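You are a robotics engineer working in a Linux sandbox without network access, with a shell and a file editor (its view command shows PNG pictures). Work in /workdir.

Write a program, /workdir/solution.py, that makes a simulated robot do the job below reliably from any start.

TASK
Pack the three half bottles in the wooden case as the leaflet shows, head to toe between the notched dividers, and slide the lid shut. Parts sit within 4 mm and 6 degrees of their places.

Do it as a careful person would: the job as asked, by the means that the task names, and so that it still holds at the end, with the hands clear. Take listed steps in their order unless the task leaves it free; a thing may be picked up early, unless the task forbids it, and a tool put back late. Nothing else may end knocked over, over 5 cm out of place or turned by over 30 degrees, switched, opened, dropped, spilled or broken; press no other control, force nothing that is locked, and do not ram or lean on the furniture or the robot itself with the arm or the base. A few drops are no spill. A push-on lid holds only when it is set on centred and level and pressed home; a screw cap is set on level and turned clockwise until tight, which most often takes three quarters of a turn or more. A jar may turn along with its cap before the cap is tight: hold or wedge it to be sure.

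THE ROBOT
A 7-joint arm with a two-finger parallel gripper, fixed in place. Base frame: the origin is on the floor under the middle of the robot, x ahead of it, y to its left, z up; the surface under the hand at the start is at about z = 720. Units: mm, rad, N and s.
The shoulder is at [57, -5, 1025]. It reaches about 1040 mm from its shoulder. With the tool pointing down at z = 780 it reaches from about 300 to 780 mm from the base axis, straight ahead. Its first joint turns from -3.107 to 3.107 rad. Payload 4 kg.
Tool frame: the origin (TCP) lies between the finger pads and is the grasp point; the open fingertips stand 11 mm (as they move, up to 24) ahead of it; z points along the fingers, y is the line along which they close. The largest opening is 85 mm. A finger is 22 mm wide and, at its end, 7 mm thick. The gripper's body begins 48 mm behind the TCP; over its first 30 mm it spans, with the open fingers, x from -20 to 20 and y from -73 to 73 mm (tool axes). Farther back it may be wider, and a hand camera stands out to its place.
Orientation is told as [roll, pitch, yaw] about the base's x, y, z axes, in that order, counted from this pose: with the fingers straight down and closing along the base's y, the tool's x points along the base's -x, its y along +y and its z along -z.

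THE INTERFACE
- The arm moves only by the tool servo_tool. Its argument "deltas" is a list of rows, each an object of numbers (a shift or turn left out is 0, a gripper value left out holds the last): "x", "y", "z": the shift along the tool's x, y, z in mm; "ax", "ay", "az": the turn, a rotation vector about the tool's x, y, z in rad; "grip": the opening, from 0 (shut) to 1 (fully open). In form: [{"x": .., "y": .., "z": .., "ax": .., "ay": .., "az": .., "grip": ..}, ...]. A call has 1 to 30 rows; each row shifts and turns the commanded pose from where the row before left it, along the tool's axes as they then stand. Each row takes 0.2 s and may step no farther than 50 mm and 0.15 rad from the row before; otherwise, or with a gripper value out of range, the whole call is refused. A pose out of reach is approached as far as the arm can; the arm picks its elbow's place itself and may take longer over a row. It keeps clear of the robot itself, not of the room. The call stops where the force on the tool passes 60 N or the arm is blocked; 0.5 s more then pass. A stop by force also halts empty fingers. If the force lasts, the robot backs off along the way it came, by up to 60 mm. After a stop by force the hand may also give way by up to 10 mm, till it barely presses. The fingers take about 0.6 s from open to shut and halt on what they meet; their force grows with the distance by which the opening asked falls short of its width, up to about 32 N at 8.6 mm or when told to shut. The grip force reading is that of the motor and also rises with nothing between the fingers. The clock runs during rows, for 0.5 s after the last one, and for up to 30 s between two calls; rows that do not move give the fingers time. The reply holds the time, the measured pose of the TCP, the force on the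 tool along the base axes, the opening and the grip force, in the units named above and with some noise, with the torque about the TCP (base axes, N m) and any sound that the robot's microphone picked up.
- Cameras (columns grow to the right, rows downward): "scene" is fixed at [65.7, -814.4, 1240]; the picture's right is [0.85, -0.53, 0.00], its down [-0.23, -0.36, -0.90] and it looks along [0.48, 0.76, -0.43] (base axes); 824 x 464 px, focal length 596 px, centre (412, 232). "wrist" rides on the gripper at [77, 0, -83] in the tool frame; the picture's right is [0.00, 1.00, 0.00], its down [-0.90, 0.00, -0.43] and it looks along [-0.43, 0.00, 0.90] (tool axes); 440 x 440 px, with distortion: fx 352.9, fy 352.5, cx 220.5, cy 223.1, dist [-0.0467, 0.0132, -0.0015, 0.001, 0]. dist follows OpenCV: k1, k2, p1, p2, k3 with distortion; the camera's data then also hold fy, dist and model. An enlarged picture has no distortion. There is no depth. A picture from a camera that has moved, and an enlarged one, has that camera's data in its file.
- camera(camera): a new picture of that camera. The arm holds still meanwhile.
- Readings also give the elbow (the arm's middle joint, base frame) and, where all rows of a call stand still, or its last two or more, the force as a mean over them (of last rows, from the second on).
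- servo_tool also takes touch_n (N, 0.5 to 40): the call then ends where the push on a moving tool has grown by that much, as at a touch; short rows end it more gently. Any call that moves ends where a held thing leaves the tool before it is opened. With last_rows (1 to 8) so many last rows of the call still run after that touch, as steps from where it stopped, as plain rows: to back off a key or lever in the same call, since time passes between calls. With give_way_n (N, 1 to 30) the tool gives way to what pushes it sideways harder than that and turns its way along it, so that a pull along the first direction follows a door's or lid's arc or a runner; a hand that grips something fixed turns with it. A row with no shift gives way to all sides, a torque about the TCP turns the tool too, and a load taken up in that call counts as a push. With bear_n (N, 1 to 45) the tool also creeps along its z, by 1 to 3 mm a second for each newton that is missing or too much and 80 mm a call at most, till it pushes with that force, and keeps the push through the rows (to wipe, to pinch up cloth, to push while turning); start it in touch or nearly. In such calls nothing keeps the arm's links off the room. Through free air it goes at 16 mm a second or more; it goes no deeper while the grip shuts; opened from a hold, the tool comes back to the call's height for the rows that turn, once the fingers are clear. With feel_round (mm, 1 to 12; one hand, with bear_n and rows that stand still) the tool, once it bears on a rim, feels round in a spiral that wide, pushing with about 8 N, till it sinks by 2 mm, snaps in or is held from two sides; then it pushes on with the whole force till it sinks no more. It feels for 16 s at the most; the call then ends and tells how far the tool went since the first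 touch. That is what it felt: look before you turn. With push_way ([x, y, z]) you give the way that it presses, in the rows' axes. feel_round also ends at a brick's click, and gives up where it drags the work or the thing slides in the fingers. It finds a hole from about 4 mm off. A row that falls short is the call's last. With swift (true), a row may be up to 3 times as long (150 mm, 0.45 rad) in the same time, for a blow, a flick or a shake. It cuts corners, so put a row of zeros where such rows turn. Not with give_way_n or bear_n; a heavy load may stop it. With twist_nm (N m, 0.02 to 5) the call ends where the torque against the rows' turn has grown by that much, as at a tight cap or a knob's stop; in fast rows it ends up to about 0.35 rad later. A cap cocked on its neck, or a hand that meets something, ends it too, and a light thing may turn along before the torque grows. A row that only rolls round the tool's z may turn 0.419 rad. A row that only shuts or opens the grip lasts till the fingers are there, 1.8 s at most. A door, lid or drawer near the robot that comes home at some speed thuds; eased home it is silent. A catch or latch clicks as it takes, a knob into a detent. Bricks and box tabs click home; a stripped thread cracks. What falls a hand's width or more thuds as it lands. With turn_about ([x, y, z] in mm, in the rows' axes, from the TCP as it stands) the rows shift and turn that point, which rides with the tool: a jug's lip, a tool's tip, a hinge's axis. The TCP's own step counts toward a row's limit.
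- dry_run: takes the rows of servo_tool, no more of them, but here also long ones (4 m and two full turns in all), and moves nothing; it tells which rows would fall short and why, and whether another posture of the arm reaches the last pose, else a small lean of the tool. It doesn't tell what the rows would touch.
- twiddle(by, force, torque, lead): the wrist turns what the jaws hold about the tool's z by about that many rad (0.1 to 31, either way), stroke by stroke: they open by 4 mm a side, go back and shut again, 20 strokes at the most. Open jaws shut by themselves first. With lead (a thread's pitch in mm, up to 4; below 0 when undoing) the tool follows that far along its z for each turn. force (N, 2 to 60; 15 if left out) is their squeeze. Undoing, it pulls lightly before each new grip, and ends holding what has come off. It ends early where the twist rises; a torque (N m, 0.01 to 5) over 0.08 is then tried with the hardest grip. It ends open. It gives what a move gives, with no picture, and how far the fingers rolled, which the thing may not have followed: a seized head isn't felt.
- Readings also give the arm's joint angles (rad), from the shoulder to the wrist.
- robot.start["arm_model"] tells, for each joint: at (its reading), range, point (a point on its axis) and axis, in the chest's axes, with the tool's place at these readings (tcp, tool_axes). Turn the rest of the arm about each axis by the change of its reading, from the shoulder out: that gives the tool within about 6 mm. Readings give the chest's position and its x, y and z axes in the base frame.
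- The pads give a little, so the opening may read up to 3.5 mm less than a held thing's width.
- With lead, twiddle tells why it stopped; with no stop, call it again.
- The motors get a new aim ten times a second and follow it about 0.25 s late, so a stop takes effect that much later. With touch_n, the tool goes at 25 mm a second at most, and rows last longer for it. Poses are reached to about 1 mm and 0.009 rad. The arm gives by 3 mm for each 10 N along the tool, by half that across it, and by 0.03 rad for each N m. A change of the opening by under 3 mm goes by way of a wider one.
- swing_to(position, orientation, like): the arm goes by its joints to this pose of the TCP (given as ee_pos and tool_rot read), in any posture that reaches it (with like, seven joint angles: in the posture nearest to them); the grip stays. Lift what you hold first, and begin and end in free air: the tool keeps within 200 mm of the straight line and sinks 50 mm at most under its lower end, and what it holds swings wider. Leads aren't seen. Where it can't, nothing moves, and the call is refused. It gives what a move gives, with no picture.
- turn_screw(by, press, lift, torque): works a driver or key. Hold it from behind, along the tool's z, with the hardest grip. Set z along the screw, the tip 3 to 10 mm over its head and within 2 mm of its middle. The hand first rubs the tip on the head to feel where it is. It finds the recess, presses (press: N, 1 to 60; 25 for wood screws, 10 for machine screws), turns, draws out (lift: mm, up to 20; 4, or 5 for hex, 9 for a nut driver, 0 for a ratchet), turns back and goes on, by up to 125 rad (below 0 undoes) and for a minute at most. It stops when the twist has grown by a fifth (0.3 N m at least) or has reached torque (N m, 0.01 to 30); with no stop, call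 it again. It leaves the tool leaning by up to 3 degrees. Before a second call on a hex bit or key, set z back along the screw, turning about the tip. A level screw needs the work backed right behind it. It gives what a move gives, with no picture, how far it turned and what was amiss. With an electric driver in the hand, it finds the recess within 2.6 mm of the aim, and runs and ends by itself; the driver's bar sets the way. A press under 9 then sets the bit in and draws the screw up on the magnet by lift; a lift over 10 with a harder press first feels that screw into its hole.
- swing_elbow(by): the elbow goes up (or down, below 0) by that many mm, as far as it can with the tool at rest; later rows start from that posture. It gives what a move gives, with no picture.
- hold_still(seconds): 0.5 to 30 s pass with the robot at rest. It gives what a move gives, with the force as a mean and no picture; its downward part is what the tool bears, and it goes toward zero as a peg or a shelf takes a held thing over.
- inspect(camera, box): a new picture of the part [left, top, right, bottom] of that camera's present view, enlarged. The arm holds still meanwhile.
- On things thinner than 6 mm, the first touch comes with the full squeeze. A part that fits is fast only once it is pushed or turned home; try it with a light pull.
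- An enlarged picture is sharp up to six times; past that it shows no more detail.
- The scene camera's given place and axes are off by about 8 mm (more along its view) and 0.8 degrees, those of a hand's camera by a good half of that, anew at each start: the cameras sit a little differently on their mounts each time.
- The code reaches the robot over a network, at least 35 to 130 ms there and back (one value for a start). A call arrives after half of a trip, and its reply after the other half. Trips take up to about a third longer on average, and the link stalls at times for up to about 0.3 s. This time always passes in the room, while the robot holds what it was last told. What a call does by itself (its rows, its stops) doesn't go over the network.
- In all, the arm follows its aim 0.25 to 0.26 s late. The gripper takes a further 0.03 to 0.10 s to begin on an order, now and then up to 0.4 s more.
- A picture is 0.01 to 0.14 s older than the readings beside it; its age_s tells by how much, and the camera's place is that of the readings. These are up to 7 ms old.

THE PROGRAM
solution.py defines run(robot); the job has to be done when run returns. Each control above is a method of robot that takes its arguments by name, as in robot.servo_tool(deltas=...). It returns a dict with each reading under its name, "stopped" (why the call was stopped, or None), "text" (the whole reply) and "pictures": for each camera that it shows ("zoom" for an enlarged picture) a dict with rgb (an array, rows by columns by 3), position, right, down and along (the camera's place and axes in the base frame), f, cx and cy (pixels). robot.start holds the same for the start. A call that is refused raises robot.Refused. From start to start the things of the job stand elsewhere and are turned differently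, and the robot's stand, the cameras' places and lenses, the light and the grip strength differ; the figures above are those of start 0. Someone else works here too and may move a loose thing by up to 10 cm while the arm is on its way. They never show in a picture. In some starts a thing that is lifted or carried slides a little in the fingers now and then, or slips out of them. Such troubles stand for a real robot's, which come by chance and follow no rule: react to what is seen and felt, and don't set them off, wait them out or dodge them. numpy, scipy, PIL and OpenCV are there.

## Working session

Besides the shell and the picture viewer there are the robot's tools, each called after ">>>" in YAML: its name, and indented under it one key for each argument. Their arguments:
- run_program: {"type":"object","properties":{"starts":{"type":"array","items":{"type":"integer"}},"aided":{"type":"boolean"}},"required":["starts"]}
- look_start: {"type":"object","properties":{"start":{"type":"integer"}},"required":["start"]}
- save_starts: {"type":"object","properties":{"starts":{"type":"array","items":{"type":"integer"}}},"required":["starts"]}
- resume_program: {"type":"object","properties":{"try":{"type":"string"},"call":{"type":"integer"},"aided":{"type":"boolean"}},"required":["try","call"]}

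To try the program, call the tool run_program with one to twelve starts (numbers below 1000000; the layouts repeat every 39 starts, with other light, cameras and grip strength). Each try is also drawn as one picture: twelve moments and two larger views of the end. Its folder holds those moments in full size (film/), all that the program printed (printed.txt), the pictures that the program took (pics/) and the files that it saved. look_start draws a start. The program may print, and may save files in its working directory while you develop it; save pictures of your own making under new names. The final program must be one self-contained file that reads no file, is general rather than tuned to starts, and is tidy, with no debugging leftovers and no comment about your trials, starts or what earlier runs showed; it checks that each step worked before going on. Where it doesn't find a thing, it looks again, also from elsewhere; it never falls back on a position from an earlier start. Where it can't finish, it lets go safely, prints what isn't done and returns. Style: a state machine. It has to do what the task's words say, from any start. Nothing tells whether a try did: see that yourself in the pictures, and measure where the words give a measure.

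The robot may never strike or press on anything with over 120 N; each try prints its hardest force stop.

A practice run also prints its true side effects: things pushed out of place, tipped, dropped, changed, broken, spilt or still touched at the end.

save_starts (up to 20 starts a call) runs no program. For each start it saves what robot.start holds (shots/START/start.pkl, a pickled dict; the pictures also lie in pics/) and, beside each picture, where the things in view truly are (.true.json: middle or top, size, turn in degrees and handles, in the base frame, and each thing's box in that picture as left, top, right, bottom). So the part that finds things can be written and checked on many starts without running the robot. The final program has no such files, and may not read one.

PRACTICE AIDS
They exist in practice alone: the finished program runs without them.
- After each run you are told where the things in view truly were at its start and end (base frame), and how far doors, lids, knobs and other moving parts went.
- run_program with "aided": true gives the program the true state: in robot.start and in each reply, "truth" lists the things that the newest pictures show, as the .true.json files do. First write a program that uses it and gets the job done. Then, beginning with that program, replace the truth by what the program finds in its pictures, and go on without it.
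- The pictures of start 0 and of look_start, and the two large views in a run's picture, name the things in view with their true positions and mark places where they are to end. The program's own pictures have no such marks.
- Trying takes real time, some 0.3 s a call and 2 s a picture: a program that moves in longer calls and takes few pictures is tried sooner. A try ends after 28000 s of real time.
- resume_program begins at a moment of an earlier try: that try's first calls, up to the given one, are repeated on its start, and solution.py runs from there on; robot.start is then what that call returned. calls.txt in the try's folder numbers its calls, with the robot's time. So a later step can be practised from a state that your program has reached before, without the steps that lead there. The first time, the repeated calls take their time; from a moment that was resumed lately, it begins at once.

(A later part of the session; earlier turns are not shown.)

View /tmp/a.png

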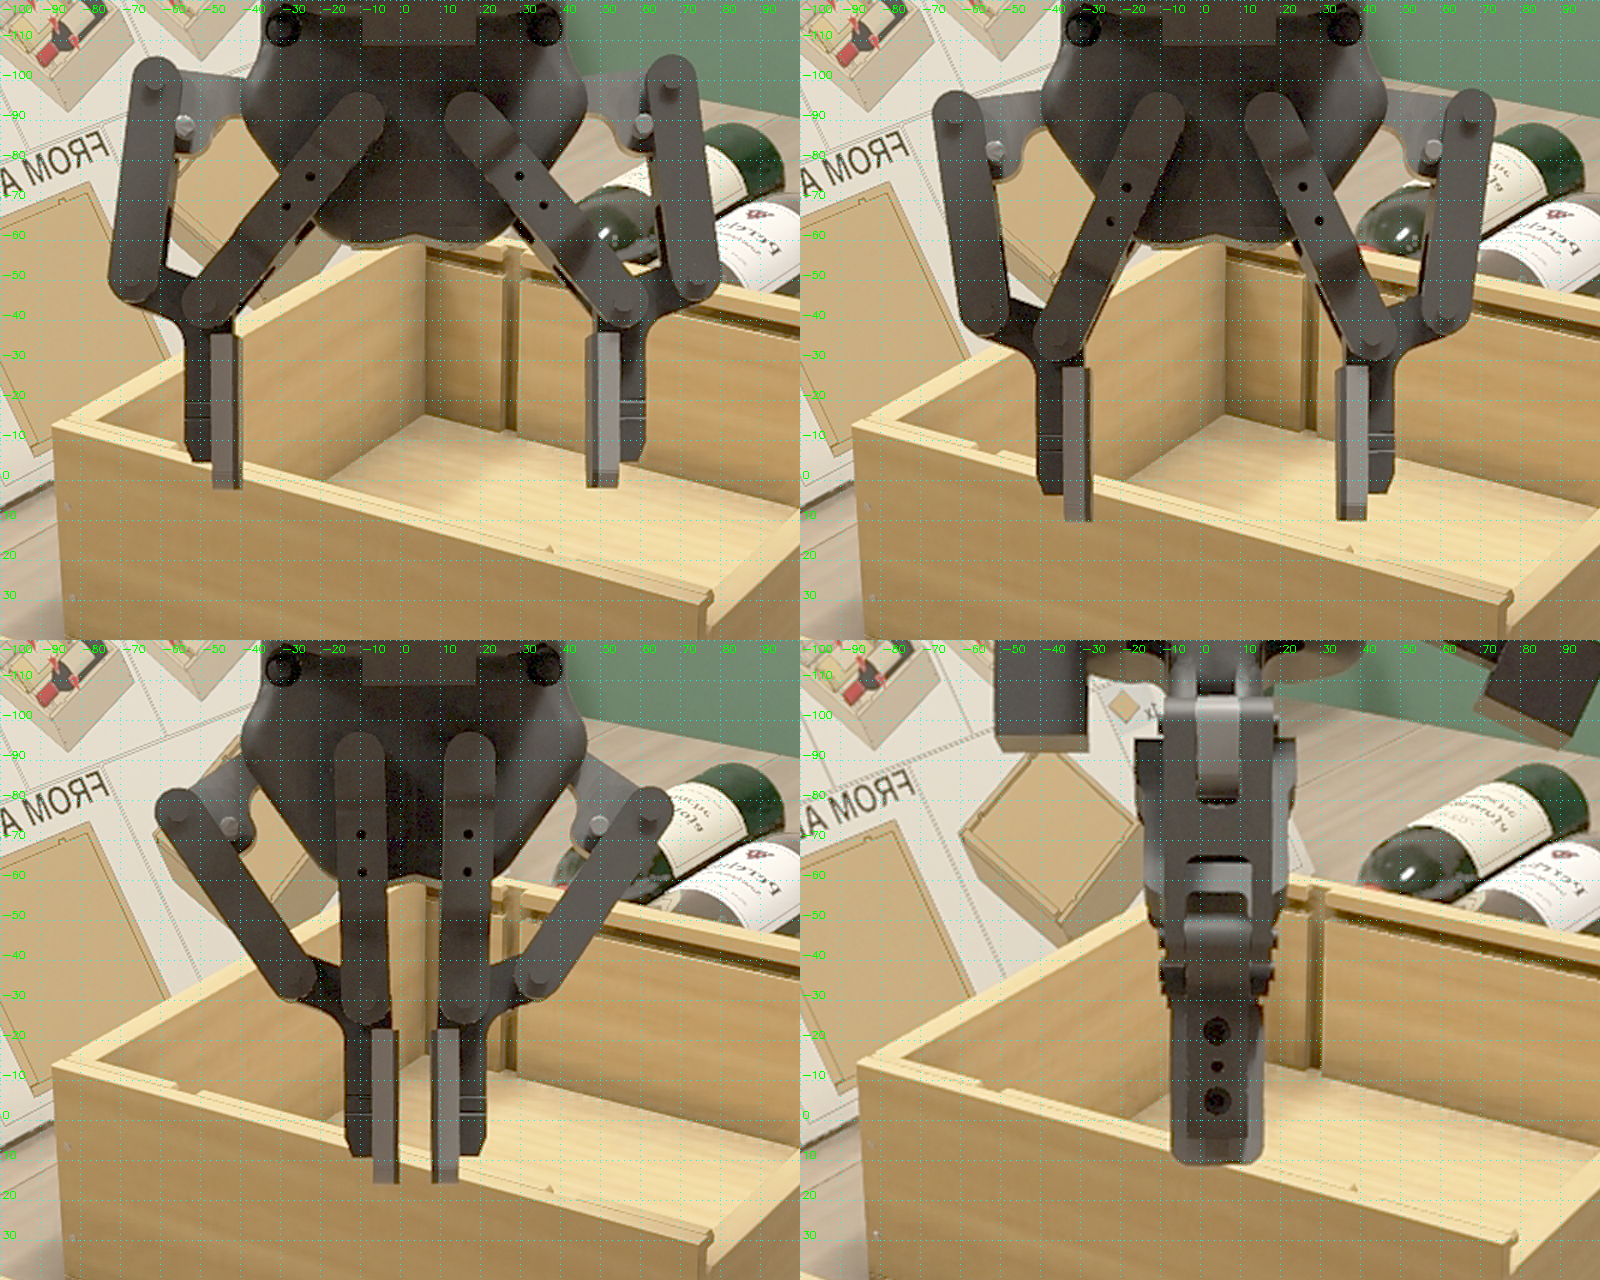

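```bash
cd /workdir; ls; ls src dev; cat src/a_head.py src/b_arm.py
```

```text
__pycache__
dev
pics
runs
shots
solution.py
src
start0
dev:
M.pkl
ba.py
base.py
e1.py
e2.py
geo.py
lib.py
log.py
m0.pkl
mk.sh
mont.py
mount0.npy
t1.py
t2.py
t3.py
t4.py
t5.py
t6.py

src:
a_head.py
b_arm.py
c_vision.py
"""Pack three half bottles between notched dividers in a wooden case and slide its lid shut.

Units are mm, rad, N and s. A pose is a 4 x 4 matrix in the robot's base frame.
"""
import itertools
import math

import cv2
import numpy as np
from scipy import fft, ndimage
from scipy.spatial.transform import Rotation

TABLE_Z = 720.0

# The case: origin on the table under its middle, +x toward the mouth where the lid goes in.
CASE_HALF_X, CASE_HALF_Y, WALL = 137.0, 135.0, 12.0
CASE_FLOOR, CASE_RIM = 6.0, 97.4
GROOVE_LOW, GROOVE_HIGH = 83.4, 90.6
SLOT_X, SLOT_BACK = 80.0, 128.0

# A divider: origin in its middle, x along it, z up.
DIVIDER_HALF_LENGTH, DIVIDER_HALF_THICK, DIVIDER_HALF_HEIGHT = 127.0, 4.0, 19.0
NOTCH_PITCH, BODY_NOTCH, NECK_NOTCH = 74.0, 30.5, 15.5

# A bottle: origin on its axis at half its length, +x toward the neck.
BOTTLE_HALF_LENGTH, BOTTLE_RADIUS, NECK_RADIUS = 120.0, 30.0, 15.0

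# The lid: origin in the middle of its underside, +x toward the batten.
LID_HALF_X, LID_HALF_Y, LID_THICK = 130.5, 127.0, 6.0
BATTEN_WIDTH, BATTEN_HALF_LENGTH, BATTEN_TOP = 16.0, 122.0, 22.0

X, Y, Z = np.eye(3)


# ---------------------------------------------------------------- poses

def pose(position=(0.0, 0.0, 0.0), turn=(0.0, 0.0, 0.0)):
    """The pose at a position, turned by a rotation vector."""
    matrix = np.eye(4)
    matrix[:3, :3] = Rotation.from_rotvec(np.asarray(turn, float)).as_matrix()
    matrix[:3, 3] = position
    return matrix


def turned(axis, angle):
    return pose(turn=axis * angle)


def inverse(matrix):
    result = np.eye(4)
    result[:3, :3] = matrix[:3, :3].T
    result[:3, 3] = -matrix[:3, :3].T @ matrix[:3, 3]
    return result


def carried(matrix, points):
    """Points given in a pose's own frame, in the frame that the pose is given in."""
    return np.asarray(points, float) @ matrix[:3, :3].T + matrix[:3, 3]


def shifted(matrix, offset):
    """The pose moved along the base's axes."""
    return pose(offset) @ matrix


def turn_of(matrix):
    return Rotation.from_matrix(matrix[:3, :3]).as_rotvec()


def yaw_of(matrix):
    return math.atan2(matrix[1, 0], matrix[0, 0])


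def wrapped(angle):
    return (angle + math.pi) % (2 * math.pi) - math.pi


def norm(vector):
    return float(np.linalg.norm(vector))


def apart(first, second):
    """The distance and the angle between two poses."""
    step = inverse(first) @ second
    return norm(step[:3, 3]), norm(turn_of(step))


def between(first, second, share):
    result = first @ pose(turn=share * turn_of(inverse(first) @ second))
    result[:3, 3] = first[:3, 3] + share * (second[:3, 3] - first[:3, 3])
    return result


TOOL_DOWN = turned(Y, math.pi)
CAMERA_ON_TOOL = pose((77.0, 0.0, -83.3), -0.4448 * Y) @ turned(Z, math.pi / 2)


# ---------------------------------------------------------------- the arm

def tool_pose(position, heading, lean=(0.0, 0.0, 0.0)):
    """The tool pointing down, turned by a heading, then leaned by a rotation vector in the base's axes."""
    return pose(position, lean) @ turned(Z, heading) @ TOOL_DOWN


def heading_of(tool):
    _, _, z, w = Rotation.from_matrix((tool @ inverse(TOOL_DOWN))[:3, :3]).as_quat()
    return wrapped(2 * math.atan2(z, w))


class Kinematics:
    """The arm's joints, from the model that the robot gives at the start."""

    def __init__(self, start):
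        model = start["arm_model"]
        chest = pose(start["chest position"])
        chest[:3, :3] = np.array(start["chest axes"]).T
        self.rest = np.array(model["at"])
        self.low, self.high = np.array(model["range"]).T
        self.points = carried(chest, model["point"])
        self.axes = np.array(model["axis"]) @ chest[:3, :3].T
        self.axes /= np.linalg.norm(self.axes, axis=1, keepdims=True)
        self.tool = pose(model["tcp"])
        self.tool[:3, :3] = Rotation.from_matrix(np.array(model["tool_axes"]).T).as_matrix()
        self.tool = chest @ self.tool
        self.wrist = carried(inverse(self.tool), self.points[5])

    def forward(self, joints):
        """The tool's pose, and a point and the direction of each joint's axis."""
        turns = Rotation.from_rotvec(self.axes * (joints - self.rest)[:, None]).as_matrix()
        chain, link = np.eye(4), np.eye(4)
        points, axes = np.zeros((7, 3)), np.zeros((7, 3))
        for k in range(7):
            points[k], axes[k] = carried(chain, self.points[k]), chain[:3, :3] @ self.axes[k]
            link[:3, :3], link[:3, 3] = turns[k], self.points[k] - turns[k] @ self.points[k]
            chain = chain @ link
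        return chain @ self.tool, points, axes

    def azimuth(self, tool):
        x, y, _ = carried(tool, self.wrist) - self.points[0]
        return math.atan2(y, x)

    def last_joint(self, tool):
        """About where the last joint stands at a tool pose, with the elbow up."""
        return wrapped(math.pi + heading_of(tool) - self.azimuth(tool))


class Arm:
    """Moves the tool by poses in the base frame and keeps the latest readings."""

    def __init__(self, robot):
        self.robot = robot
        self.reply = robot.start
        self.kinematics = Kinematics(robot.start)
        self.bias = np.zeros(3)
        self.bias = Shot(robot.start["pictures"]["wrist"]).tool[:3, 3] - self.pose[:3, 3]

    @property
    def pose(self):
        result = pose(np.array(self.reply["ee_pos"]) + self.bias)
        result[:3, :3] = Rotation.from_euler("xyz", self.reply["tool_rot"]).as_matrix()
        return result @ TOOL_DOWN

    @property
    def joints(self):
        return np.array(self.reply["joint angles"])

    @property
    def opening(self):
        return self.reply["width"]

    def path(self, start, goal, wrist, step, turn):
        """Poses from start to goal, spinning the way round that the last joint allows."""
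        azimuth, last_joint = self.kinematics.azimuth, self.kinematics.last_joint
        spin = wrapped(heading_of(goal) - heading_of(start))
        wanted = last_joint(goal) - wrist + azimuth(goal) - azimuth(start)
        if abs(spin) > 0.05 or abs(wanted - spin) < 5.0:
            spin += 2 * math.pi * round((wanted - spin) / (2 * math.pi))
        unspun = goal.copy()
        unspun[:3, :3] = (turned(Z, -spin) @ goal)[:3, :3]
        distance, tilt = apart(start, unspun)
        count = max(1, math.ceil(max(distance / step, (abs(spin) + tilt) / turn)))
        speeds = np.r_[0.4, np.ones(count), 0.6, 0.25] if count > 1 else np.ones(1)
        poses = []
        for share in np.cumsum(speeds) / speeds.sum():
            poses.append(between(start, unspun, share))
            poses[-1][:3, :3] = (turned(Z, share * spin) @ poses[-1])[:3, :3]
        return poses

    @staticmethod
    def rows(start, poses):
        result = []
        for before, after in zip([start, *poses], poses):
            step = inverse(before) @ after
            values = np.r_[step[:3, 3], turn_of(step)]
            result.append(dict(zip(("x", "y", "z", "ax", "ay", "az"), map(float, values))))
        return result

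    def send(self, rows, **options):
        """Run rows; tells why they were stopped, or None."""
        for first in range(0, len(rows), 30):
            self.reply = self.robot.servo_tool(deltas=rows[first:first + 30], **options)
            if self.reply["stopped"]:
                return self.reply["stopped"]
        return None

    def move(self, goal, step=45.0, turn=0.14, **options):
        start = self.pose
        return self.send(self.rows(start, self.path(start, goal, self.joints[6], step, turn)), **options)

    def grip(self, opening):
        self.send([{"grip": float(np.clip(opening / 85.0, 0, 1))}])

    def shot(self, box=None):
        """A picture of the wrist camera with the arm at rest."""
        if box is None:
            shot = Shot(self.robot.camera(camera="wrist")["pictures"]["wrist"])
        else:
            shot = Shot(self.robot.inspect(camera="wrist", box=box)["pictures"]["zoom"])
        shot.opening = self.opening
        return shot
```

```bash
cd /workdir; cat src/c_vision.py; cat dev/mk.sh dev/log.py dev/lib.py dev/e1.py
```

```text
# ---------------------------------------------------------------- pictures

class Shot:
    """A picture of the wrist camera, with the camera's place as the robot tells it."""

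    def __init__(self, picture):
        self.rgb = picture["rgb"].astype(np.float32)
        self.told = pose(picture["position"])
        axes = np.c_[picture["right"], picture["down"], picture["along"]]
        self.told[:3, :3] = Rotation.from_matrix(axes).as_matrix()
        self.tool = self.told @ inverse(CAMERA_ON_TOOL)
        self.focal = np.array([picture["f"], picture.get("fy", picture["f"])])
        self.centre = np.array([picture["cx"], picture["cy"]]) - 0.5
        self.dist = picture.get("dist", np.zeros(5))
        self.layers = {}

    def project(self, local):
        """The pixels of points given in the camera's frame."""
        depth = np.maximum(local[..., 2], 1.0)
        x, y = np.clip(local[..., 0] / depth, -2, 2), np.clip(local[..., 1] / depth, -2, 2)
        k1, k2, p1, p2, k3 = self.dist
        r2 = x * x + y * y
        gain = 1 + r2 * (k1 + r2 * (k2 + r2 * k3))
        u = x * gain + 2 * p1 * x * y + p2 * (r2 + 2 * x * x)
        v = y * gain + p1 * (r2 + 2 * y * y) + 2 * p2 * x * y
        return np.stack([u, v], -1) * self.focal + self.centre

    def inside(self, pixels, margin=3):
        height, width = self.rgb.shape[:2]
        u, v = pixels[..., 0], pixels[..., 1]
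        return (u > margin) & (v > margin) & (u < width - 1 - margin) & (v < height - 1 - margin)

    def layer(self, name):
        """The picture as one value for each pixel that is high on a kind of surface, or as colour."""
        if name not in self.layers:
            root = 16 * np.sqrt(cv2.GaussianBlur(self.rgb, (0, 0), 0.6) + 4)
            red, green, blue = root[..., 0], root[..., 1], root[..., 2]
            if name == "pale":
                image = (0.6 * red + 0.7 * green - 0.3 * blue)[..., None]
            elif name == "dark":
                image = np.dstack([1.8 * red - 0.9 * green - 0.7 * blue, 0.4 * (red + green + blue)])
            else:
                image = np.dstack([(red + green + blue) / 3, red - green, 0.5 * (red + green) - blue])
            self.layers[name] = image
        return self.layers[name]


def sample(image, pixels):
    """An image's channels at pixels of any shape."""
    where = [pixels[..., 1], pixels[..., 0]]
    return np.stack([ndimage.map_coordinates(image[..., k], where, order=1, mode="nearest")
                     for k in range(image.shape[2])], -1)


def behind_boxes(eye, points, boxes):
    """Which points the boxes (pairs of corners) hide from the eye."""
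    hidden = np.zeros(points.shape[:-1], bool)
    ray = points - eye
    ray = np.where(np.abs(ray) < 1e-6, 1e-6, ray)
    end = 1 - 1.0 / np.linalg.norm(ray, axis=-1)
    for low, high in boxes:
        first, second = (np.asarray(low) - eye) / ray, (np.asarray(high) - eye) / ray
        enter, leave = np.minimum(first, second).max(-1), np.maximum(first, second).min(-1)
        hidden |= (enter < leave) & (enter < end) & (leave > 0)
    return hidden


def finger_boxes(opening):
    """Boxes in the tool's frame that enclose the fingers and their links."""
    half, tip = opening / 2, tip_reach(opening)
    boxes = []
    for low, high in (((-13, half - 2, tip - 40), (13, half + 14, tip + 2)),
                      ((-21, half - 3, -90), (21, half + 35, tip - 36))):
        boxes += [(low, high), ((low[0], -high[1], low[2]), (high[0], -low[1], high[2]))]
    return boxes


def tip_reach(opening):
    """How far the fingertips stand ahead of the TCP."""
    return math.sqrt(57.15 ** 2 - (opening / 2 - 5.0) ** 2) - 32.9


# ---------------------------------------------------------------- what the parts look like

def edge(start, end, inward, spacing=5.0):
    """Points along a straight edge: rows of place, direction and the way onto its lit face."""
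    start, end = np.array(start, float), np.array(end, float)
    count = max(1, round(norm(end - start) / spacing))
    places = start + np.outer((np.arange(count) + 0.5) / count, end - start)
    direction = (end - start) / norm(end - start)
    return np.c_[places, np.tile(direction, (count, 1)), np.tile(inward, (count, 1))]


def shrunk(low, high, by=0.3):
    return np.array(low, float) + by, np.array(high, float) - by


class Shape:
    """A part's sharp edges, and the boxes by which it hides things."""

    layer = "pale"
    symmetry = 1
    plane = 0.0

    def __init__(self, edges, boxes):
        self.points, self.boxes = np.vstack(edges), boxes

    def edges(self, eye):
        return self.points[~behind_boxes(eye, self.points[:, :3], self.boxes)]

    def outline(self):
        """The edges that lie in the plane in which the part is searched for."""
        return self.points[np.abs(self.points[:, 2] - self.plane) < 1.0]


class CaseShape(Shape):
    plane = CASE_RIM

    def __init__(self):
        a, b, top, low = CASE_HALF_X, CASE_HALF_Y, CASE_RIM, GROOVE_LOW
        inner_a, inner_b = a - WALL, b - WALL
        edges = [edge((-a, -b, top), (-a, b, top), X),
                 edge((-inner_a, 3 - inner_b, top), (-inner_a, inner_b - 3, top), -X),
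                 edge((a, 3 - inner_b, low), (a, inner_b - 3, low), -X),
                 edge((inner_a, 3 - inner_b, low), (inner_a, inner_b - 3, low), X)]
        boxes = [shrunk((-a, -b, 0), (-inner_a, b, top)), shrunk((inner_a, -b, 0), (a, b, low))]
        for s in (-1, 1):
            edges.append(edge((2 - a, s * b, top), (a - 2, s * b, top), -s * Y))
            edges.append(edge((a, s * (SLOT_BACK + 1), top), (a, s * (b - 1), top), -X, 2.0))
            for start, end in ((3 - inner_a, -SLOT_X - 8), (8 - SLOT_X, SLOT_X - 8), (SLOT_X + 8, inner_a)):
                edges.append(edge((start, s * inner_b, top), (end, s * inner_b, top), s * Y))
            for slot in (-SLOT_X, SLOT_X):
                edges.append(edge((slot - 3, s * SLOT_BACK, top), (slot + 3, s * SLOT_BACK, top), s * Y, 2.0))
            boxes.append(shrunk((-a, min(s * b, s * SLOT_BACK), 0), (a, max(s * b, s * SLOT_BACK), top)))
        super().__init__(edges, boxes)


def arc(centre, radius, first, second, angles, inward):
    """Points on a circle in the plane of two directions, as rows like those of an edge."""
    cos, sin = np.cos(angles)[:, None], np.sin(angles)[:, None]
    return np.c_[centre + radius * (cos * first + sin * second), cos * second - sin * first,
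                 np.tile(inward, (len(angles), 1))]


class DividerShape(Shape):
    """A standing divider: dark ones have two wide notches, pale ones have one."""

    symmetry = 2
    plane = DIVIDER_HALF_HEIGHT

    def __init__(self, layer, notches_up):
        self.layer, self.notches_up = layer, notches_up
        outer, middle = (BODY_NOTCH, NECK_NOTCH) if layer == "dark" else (NECK_NOTCH, BODY_NOTCH)
        self.notches = [(-NOTCH_PITCH, outer), (0.0, middle), (NOTCH_PITCH, outer)]
        self.land = (middle + NOTCH_PITCH - outer) / 2
        end, half, top = DIVIDER_HALF_LENGTH - 1.0, DIVIDER_HALF_THICK, DIVIDER_HALF_HEIGHT
        stops = [-end, *(x + s * r for x, r in self.notches for s in (-1, 1) if notches_up), end]
        edges = []
        for start, stop in zip(stops[::2], stops[1::2]):
            edges += [edge((start + 2, s * half, top), (stop - 2, s * half, top), -s * Y, 4.0) for s in (-1, 1)]
            edges += [edge((x, -2.5, top), (x, 2.5, top), s * X, 1.0) for x, s in ((start, 1), (stop, -1))]
        if notches_up:
            edges += [arc(np.array([x, s * half, top]), r, -Z, X, np.linspace(-0.9, 0.9, round(r / 2.5)), -s * Y)
                      for x, r in self.notches for s in (-1, 1)]
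        super().__init__(edges, [shrunk((-end, -half, -top), (end, half, -11.5 if notches_up else top))])


class LidShape(Shape):
    plane = LID_THICK

    def __init__(self):
        a, b, top = LID_HALF_X, LID_HALF_Y, LID_THICK
        inner, half = a - BATTEN_WIDTH, BATTEN_HALF_LENGTH
        edges = [edge((-a, 6 - b, top), (-a, b - 6, top), X),
                 edge((a, 2 - half, BATTEN_TOP), (a, half - 2, BATTEN_TOP), -X),
                 edge((inner, 2 - half, BATTEN_TOP), (inner, half - 2, BATTEN_TOP), X)]
        for s in (-1, 1):
            edges.append(edge((10 - a, s * b, top), (inner - 5, s * b, top), -s * Y))
            edges.append(edge((inner + 2, s * half, BATTEN_TOP), (a - 2, s * half, BATTEN_TOP), -s * Y, 3.0))
        super().__init__(edges, [shrunk((-a, -b, 0), (a, b, top)), shrunk((inner, -half, 0), (a, half, BATTEN_TOP))])

    def outline(self):
        rows = self.points[self.points[:, 6] <= 0]
        return np.vstack([rows, self.points[self.points[:, 0] == -LID_HALF_X]])


class BottleShape(Shape):
    """A lying bottle: its silhouette, and the rims of its label and its capsule."""

    layer = "colour"
    PROFILE = np.array([(-113, 30), (26, 30), (33, 28.8), (40, 26.2), (46, 22.5), (52, 18), (57, 15.3),
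                        (64, 14.3), (117, 14.6)])
    LABEL, CAPSULE = (-71.5, 8.3), (65.0, 119.5)

    def __init__(self):
        self.boxes = [((-120, -25, -25), (35, 25, 25)), ((35, -13, -13), (120, 13, 13))]

    def edges(self, eye):
        distance = math.hypot(eye[1], eye[2])
        toward = np.array([0, eye[1], eye[2]]) / distance
        across = np.cross(X, toward)
        x = np.r_[np.arange(-112, 28, 5.0), np.arange(30, 64, 5.0), np.arange(68, 117, 2.5)]
        radius = np.interp(x, *self.PROFILE.T)
        slope = (np.interp(x + 2, *self.PROFILE.T) - np.interp(x - 2, *self.PROFILE.T)) / 4
        cos = np.clip((radius + slope * (eye[0] - x)) / distance, -0.9, 0.9)[:, None]
        rows = []
        for s in (-1, 1):
            outward = cos * toward + s * np.sqrt(1 - cos ** 2) * across
            rows.append(np.c_[x[:, None] * X + radius[:, None] * outward, X + slope[:, None] * outward, -outward])
        for x, radius, count in [*((x, BOTTLE_RADIUS, 16) for x in self.LABEL), (self.CAPSULE[0], 14.4, 10)]:
            rows.append(arc(x * X, radius, toward, across, np.linspace(-0.9, 0.9, count), X))
        tip_side = toward if eye[0] < BOTTLE_HALF_LENGTH else -toward
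        rows.append(arc(self.CAPSULE[1] * X, 13.7, tip_side, across, np.linspace(-0.8, 0.8, 8), X))
        return np.vstack(rows)

    def outline(self):
        return self.edges(np.array([0, 0, 1e4]))


# ---------------------------------------------------------------- finding and fitting

LEVEL = (0, 1, 5)
UPRIGHT = (0, 1, 2, 5)
FREE = (0, 1, 2, 3, 4, 5)


class Fit:
    """A part's pose, the share of its edges in view that bear it out, and their scatter in pixels."""

    def __init__(self, place, share, seen, scatter):
        self.pose, self.share, self.seen, self.scatter = place, share, seen, scatter


class Vision:
    """Finds the parts in wrist pictures, and learns how the camera really sits on the hand."""

    def __init__(self):
        self.mount = np.eye(4)

    def camera(self, shot):
        return shot.told @ self.mount

    def pixels(self, shot, points):
        return shot.project(carried(inverse(self.camera(shot)), points))

    def in_view(self, shot, points, others=()):
        """Which points are in the picture and hidden neither by the fingers nor by other parts."""
        eye = self.camera(shot)[:3, 3]
        clear = shot.inside(self.pixels(shot, points))
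        for boxes, place in [(finger_boxes(shot.opening), shot.tool), *others]:
            back = inverse(place)
            clear &= ~behind_boxes(carried(back, eye), carried(back, points), boxes)
        return clear

    def match_edges(self, shot, shape, place, reach, others=()):
        """For each edge point in view: the nearest fitting edge in the picture, within reach (mm)."""
        eye = carried(inverse(place), self.camera(shot)[:3, 3])
        rows = shape.edges(eye)
        rows = rows[self.in_view(shot, carried(place, rows[:, :3]), others)]
        if not len(rows):
            return rows[:, :3], np.zeros((0, 2)), np.zeros((0, 2)), np.zeros(0), np.zeros(0)
        at, ahead, within = (self.pixels(shot, carried(place, rows[:, :3] + offset))
                             for offset in (0, 0.5 * rows[:, 3:6], 0.5 * rows[:, 6:9]))
        along = (ahead - at) / np.maximum(np.linalg.norm(ahead - at, axis=1, keepdims=True), 1e-9)
        normal = along[:, ::-1] * (1, -1)
        normal *= np.where(((within - at) * normal).sum(1) < 0, -1, 1)[:, None]
        scale = shot.focal[0] / np.linalg.norm(rows[:, :3] - eye, axis=1)
        radius = np.maximum(reach * scale, 2.0)
        steps = np.arange(-math.ceil(radius.max()) - 2, math.ceil(radius.max()) + 2.1, 0.5)
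        grid = (at[:, None, None] + steps[None, :, None, None] * normal[:, None, None]
                + np.array([-1.2, 0, 1.2])[None, None, :, None] * along[:, None, None])
        profile = sample(shot.layer(shape.layer), grid).mean(2)
        slope = 2 * ndimage.gaussian_filter1d(profile, 1.4, axis=1, order=1, mode="nearest")
        rise = np.linalg.norm(slope if shape.layer == "colour" else np.maximum(slope, 0), axis=2)
        peak = (rise >= np.roll(rise, 1, 1)) & (rise > np.roll(rise, -1, 1)) & (np.abs(steps) <= radius[:, None])
        merit = np.where(peak, np.minimum(rise, 12) * np.exp(-(steps / radius[:, None]) ** 2), 0)
        best = np.clip(merit.argmax(1), 1, len(steps) - 2)
        each = np.arange(len(rows))
        before, strength, after = (rise[each, best + k] for k in (-1, 0, 1))
        offset = steps[best] + 0.25 * (before - after) / np.minimum(before - 2 * strength + after, -1e-6)
        found = (merit.max(1) > 0) & (strength > 1.5)
        weight = np.where(found, np.clip(strength / 6, 0, 1), 0)
        return rows[:, :3], at + np.where(found, offset, 0)[:, None] * normal, normal, weight, scale

    def fit(self, shots, shape, place, freedom=LEVEL, reaches=(6, 3, 1.5, 1), others=(), calibrate=False):
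        """Move a part's pose, and if asked the camera's mount, until its edges lie on the pictures'."""
        freedom = list(freedom)
        size = np.array([1, 1, 1, 0.005, 0.005, 0.005])
        misses = weights = np.zeros(0)
        for reach in reaches:
            matches = [self.match_edges(shot, shape, place, reach, others) for shot in shots]
            weights = np.concatenate([match[3] for match in matches])
            if np.count_nonzero(weights) < 12:
                return Fit(place, 0.0, len(weights), math.inf)
            scales = np.concatenate([match[4] for match in matches])

            def changed(step):
                move = np.zeros(6)
                move[freedom] = step[:len(freedom)]
                move *= size
                remount = step[len(freedom):-1] * size if calibrate else np.zeros(6)
                return place @ pose(move[:3], move[3:]), self.mount @ pose(remount[:3], remount[3:])

            def miss(step):
                moved, mount = changed(step)
                return step[-1] + np.concatenate([
                    ((shot.project(carried(inverse(shot.told @ mount) @ moved, points)) - found) * normal).sum(1)
                    for shot, (points, found, normal, _, _) in zip(shots, matches)])

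            step = np.zeros(len(freedom) + 6 * calibrate + 1)
            start = miss(step)
            slopes = np.stack([(miss(1e-3 * unit) - start) / 1e-3 for unit in np.eye(len(step))], 1)
            damping = np.diag(np.r_[np.full(len(step) - 1, 0.01), 20.0])
            for tolerance in np.geomspace(1.0, 0.25, 8):
                misses = start + slopes @ step
                trust = weights / (1 + (misses / np.maximum(tolerance * reach * scales, 0.4)) ** 2) ** 2
                step = -np.linalg.solve(slopes.T @ (trust[:, None] * slopes) + damping, slopes.T @ (trust * start))
            misses = miss(step)
            place, self.mount = changed(step)
        good = (weights > 0) & (np.abs(misses) < np.maximum(0.7 * scales, 0.9))
        scatter = float(np.sqrt(np.mean(misses[good] ** 2))) if good.any() else math.inf
        return Fit(place, float(good.mean()), len(good), scatter)

    def search(self, shots, shape, height, count, cell=2.5):
        """Level poses, at a height, at which the pictures look most like the shape; best first."""
        eyes = np.array([self.camera(shot)[:2, 3] for shot in shots])
        low, high = eyes.min(0) - 420, eyes.max(0) + 420
        columns, rows = (fft.next_fast_len(int(n)) for n in (high - low) / cell)
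        x, y = np.meshgrid(low[0] + cell * np.arange(columns), low[1] + cell * np.arange(rows))
        ground = np.dstack([x, y, np.full_like(x, height + shape.plane)])
        signed = shape.layer != "colour"
        field, cover = np.zeros(x.shape, np.complex64), np.zeros(x.shape, np.float32)
        for shot in shots:
            flat = sample(shot.layer(shape.layer), self.pixels(shot, ground))
            slope = (ndimage.gaussian_filter(flat, (0.8, 0.8, 0), order=(0, 1, 0))
                     + 1j * ndimage.gaussian_filter(flat, (0.8, 0.8, 0), order=(1, 0, 0)))
            slope = slope[..., 0] if signed else (slope ** 2).sum(2)
            weight = ndimage.binary_erosion(self.in_view(shot, ground), iterations=2)
            field += weight * slope / (np.abs(slope) + (4 if signed else 12))
            cover += weight
        spectrum = fft.fft2(ndimage.gaussian_filter(field / np.maximum(cover, 1), 0.6))
        outline = shape.outline()
        places = outline[:, 0] + 1j * outline[:, 1]
        normals = 1j * (outline[:, 3] + 1j * outline[:, 4])
        normals *= np.sign(normals.real * outline[:, 6] + normals.imag * outline[:, 7]) / np.abs(normals)
        peaks = []
        for yaw in np.arange(0, 2 * math.pi / shape.symmetry, math.radians(2.5)):
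            turn = np.exp(1j * yaw)
            cells = np.round(places * turn / cell)
            template = np.zeros(x.shape, np.complex64)
            np.add.at(template, (cells.imag.astype(int), cells.real.astype(int)),
                      (normals * turn) ** (1 if signed else 2) / len(places))
            score = np.ascontiguousarray(fft.ifft2(spectrum * np.conj(fft.fft2(template))).real)
            tops = (score >= cv2.dilate(score, np.ones((9, 9), np.uint8))) & (score > max(0.1, 0.5 * score.max()))
            peaks += [(score[r, c], x[r, c], y[r, c], yaw) for r, c in np.argwhere(tops)]
        chosen = []
        for _, px, py, yaw in sorted(peaks, reverse=True):
            if all(math.hypot(px - qx, py - qy) > 12 or abs(wrapped(shape.symmetry * (yaw - other))) > 0.4
                   for qx, qy, other in chosen):
                chosen.append((px, py, yaw))
                if len(chosen) == count:
                    break
        return [pose((px, py, height), yaw * Z) for px, py, yaw in chosen]

    def capsule_colour(self, shots, place):
        """Which wine a bottle holds, by the colour of its capsule; None where that is none of them."""
        colours = []
        for shot in shots:
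            eye = carried(inverse(place), self.camera(shot)[:3, 3])
            toward = eye * (0, 1, 1) / math.hypot(eye[1], eye[2])
            points = carried(place, np.vstack([
                arc(x * X, NECK_RADIUS, toward, np.cross(X, toward), np.linspace(-0.7, 0.7, 5), X)[:, :3]
                for x in np.linspace(72, 114, 8)]))
            colours += list(sample(shot.rgb, self.pixels(shot, points[self.in_view(shot, points)])))
        if len(colours) < 10:
            return None
        red, green, blue = np.median(colours, axis=0) + 1
        if green < 0.45 * red and blue < 0.45 * red:
            return "red"
        if blue < 0.45 * green:
            return "white"
        return "rose" if blue > 0.75 * red and blue > 70 else None
#!/bin/bash
cd /workdir; cat src/*.py dev/log.py "$@" > solution.py; python3 -m py_compile solution.py


# ---- development log
import pickle as _pk
class _Log:
    def __init__(s, robot):
        s._r = robot; s.start = robot.start; s.Refused = robot.Refused; s.calls = []; s.tag = ''
    def __getattr__(s, n):
        f = getattr(s._r, n)
        def g(**k):
            r = f(**k)
            rec = {a: b for a, b in r.items() if a != 'pictures'}
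            rec['pics'] = {c: {a: b for a, b in p.items()} for c, p in r.get('pictures', {}).items()}
            s.calls.append((n, s.tag, k, rec))
            return r
        return g
    def save(s):
        _pk.dump(({a: b for a, b in s.start.items()}, s.calls), open('log.pkl', 'wb'))
def _sh(T): return '%s yaw %.2f tilt %s' % (T[:3,3].round(2), math.degrees(yaw_of(T)), np.degrees(T[2,:2]).round(2))
_DBG = open('dbg.txt', 'w', buffering=1)
def _p(*a): print(*a, file=_DBG)
def _st(arm, tag=''):
    r = arm.reply
    _p(tag, 't', r['time'], arm.pose[:3,3].round(1), r['tool_rot'], 'F', r['wrist_force'], r.get('mean force',''), 'T', r['torque'], 'w', r['width'], r['grip_force'], 'q', np.round(r['joint angles'],2), r['stopped'] or '')
np.set_printoptions(suppress=True, linewidth=200)
import glob,pickle,sys
for _f in sorted(glob.glob('/workdir/src/*.py')):
    exec(compile(open(_f).read(),_f,'exec'))
def load(f):
    d=pickle.load(open(f,'rb'));s=Shot(d['pic']);s.opening=d.get('width',85.0);return s
def draw(v,shot,shape,place,sc=2,im=None,others=(),reach=1.0):
    if im is None: im=cv2.resize(shot.rgb.astype(np.uint8)[:,:,::-1],None,fx=sc,fy=sc,interpolation=cv2.INTER_CUBIC)
    pts,found,n,w,_=v.match_edges(shot,shape,place,reach,others)
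    at=v.pixels(shot,carried(place,pts))
    for a,f,k in zip(at,found,w):
        ok=k>0 and norm(a-f)<1
        cv2.circle(im,tuple(int(round(t*8)) for t in (a+0.5)*sc-0.5),8,(0,255,0) if ok else (255,0,255),-1,cv2.LINE_AA,3)
    return im
def tile(ims,cols,f='/tmp/a.png'):
    ims=list(ims)+[np.zeros_like(ims[0])]*(-len(ims)%cols)
    cv2.imwrite(f,np.vstack([np.hstack(ims[i:i+cols]) for i in range(0,len(ims),cols)]))
def show(T): return '%s yaw %.2f tilt %s'%(T[:3,3].round(2),math.degrees(yaw_of(T)),np.degrees(T[2,:2]).round(2))
np.set_printoptions(suppress=True,linewidth=170)
def runlog(d):
    start,calls=pickle.load(open(d+'/log.pkl','rb'));out=[];w=start['width'];truth={}
    for n,tag,k,rec in calls:
        w=rec.get('width',w)
        for t in rec.get('truth') or []: truth.setdefault((t['name'],t['tilt']),t)
        for c,p in rec['pics'].items():
            if k.get('camera')=='wrist':
                s=Shot(p);s.opening=w;s.tag=tag;s.pic=p;s.truth=rec.get('truth');out.append(s)
    return start,calls,out,truth
def ortho(v,s,T,ru,rv,res,grid=10):
    a=np.arange(ru[0],ru[1],res);b=np.arange(rv[0],rv[1],res)
    A,B=np.meshgrid(a,b);uv=v.pixels(s,carried(T,np.dstack([A,B,0*A]))).astype(np.float32)
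    im=cv2.remap(s.rgb.astype(np.uint8),uv[...,0],uv[...,1],cv2.INTER_CUBIC)[:,:,::-1].copy()
    for t in np.arange(np.ceil(ru[0]/grid)*grid,ru[1],grid):
        k=int(round((t-ru[0])/res));im[::6,min(k,len(a)-1)]=(255,255,0);cv2.putText(im,'%g'%t,(k+2,12),0,0.35,(0,255,0))
    for t in np.arange(np.ceil(rv[0]/grid)*grid,rv[1],grid):
        k=int(round((t-rv[0])/res));im[min(k,len(b)-1),::6]=(255,255,0);cv2.putText(im,'%g'%t,(2,k-2),0,0.35,(0,255,0))
    return im
def look_pose(target, distance, heading, lean):
    tool = tool_pose((0,0,0), heading, lean)
    cam = tool @ CAMERA_ON_TOOL
    aim = carried(cam, np.array([0,-0.13,1.0])*distance)
    return shifted(tool, np.asarray(target)-aim)
def run(robot):
    robot = _Log(robot)
    try: _run(robot)
    finally: robot.save()
def _run(robot):
    a = Arm(robot); print(a.bias)
    th = robot.start['truth']
    def view(tag, T):
        robot.tag = tag
        a.move(T); _st(a, tag); print('    err', np.round(apart(a.pose, T),4), 'pred j7 %.2f'%a.kinematics.last_joint(T))
        a.send([{},{}]); _st(a,'    ')
        a.shot()
    pi = math.pi
    side = 1 if a.pose[1,3] > 0 else -1
    for y in (50+side*300, 50, 50-side*300):
        view('survey', look_pose((590,y,760), 450, -pi, -0.35*Y))
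    T = {}
    for n,tag,k,rec in robot.calls:
        for t in rec.get('truth') or []: T.setdefault(t['name'],{})[t['tilt']] = t
    c = np.array(T['wooden case'][0]['centre']); c[2]=815
    view('cal', look_pose(c+(0,-70,0), 380, -pi, -0.3*Y))
    view('cal', look_pose(c+(0,70,0), 380, -pi, -0.3*Y))
    view('cal', look_pose(c, 330, -pi/2, -0.15*Y))
    view('cal', look_pose(c, 310, -pi, -0.75*Y))
    view('cal', look_pose(c, 330, -3*pi/2, -0.15*Y))
    w = np.array(T['wide notched divider'][0]['centre']); n = np.array(T['narrow notched divider'][0]['centre'])
    view('nar', look_pose(n+(20,0,0), 280, -3*pi/2, 0*Y))
    view('lid', look_pose(np.array(T['sliding lid'][0]['centre']), 330, -pi, -0.4*Y))
    view('wide', look_pose(w+(20,0,0), 280, -pi/2, 0*Y))
    view('bott', look_pose(np.array(T['white wine half bottle'][90]['centre']), 280, -pi, -0.4*Y))
    s = a.pose
    r = robot.dry_run(deltas=a.rows(s,[shifted(s,(100,0,0)),shifted(s,(400,0,0))])); print({k:v for k,v in r.items() if k!='truth'})
    r = robot.dry_run(deltas=a.rows(s,[s@turned(Z,2.0),s@turned(Z,4.0)])); print({k:v for k,v in r.items() if k!='truth'})
    r = robot.dry_run(deltas=a.rows(s,[shifted(s,(-10,0,0))])); print({k:v for k,v in r.items() if k!='truth'})
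```

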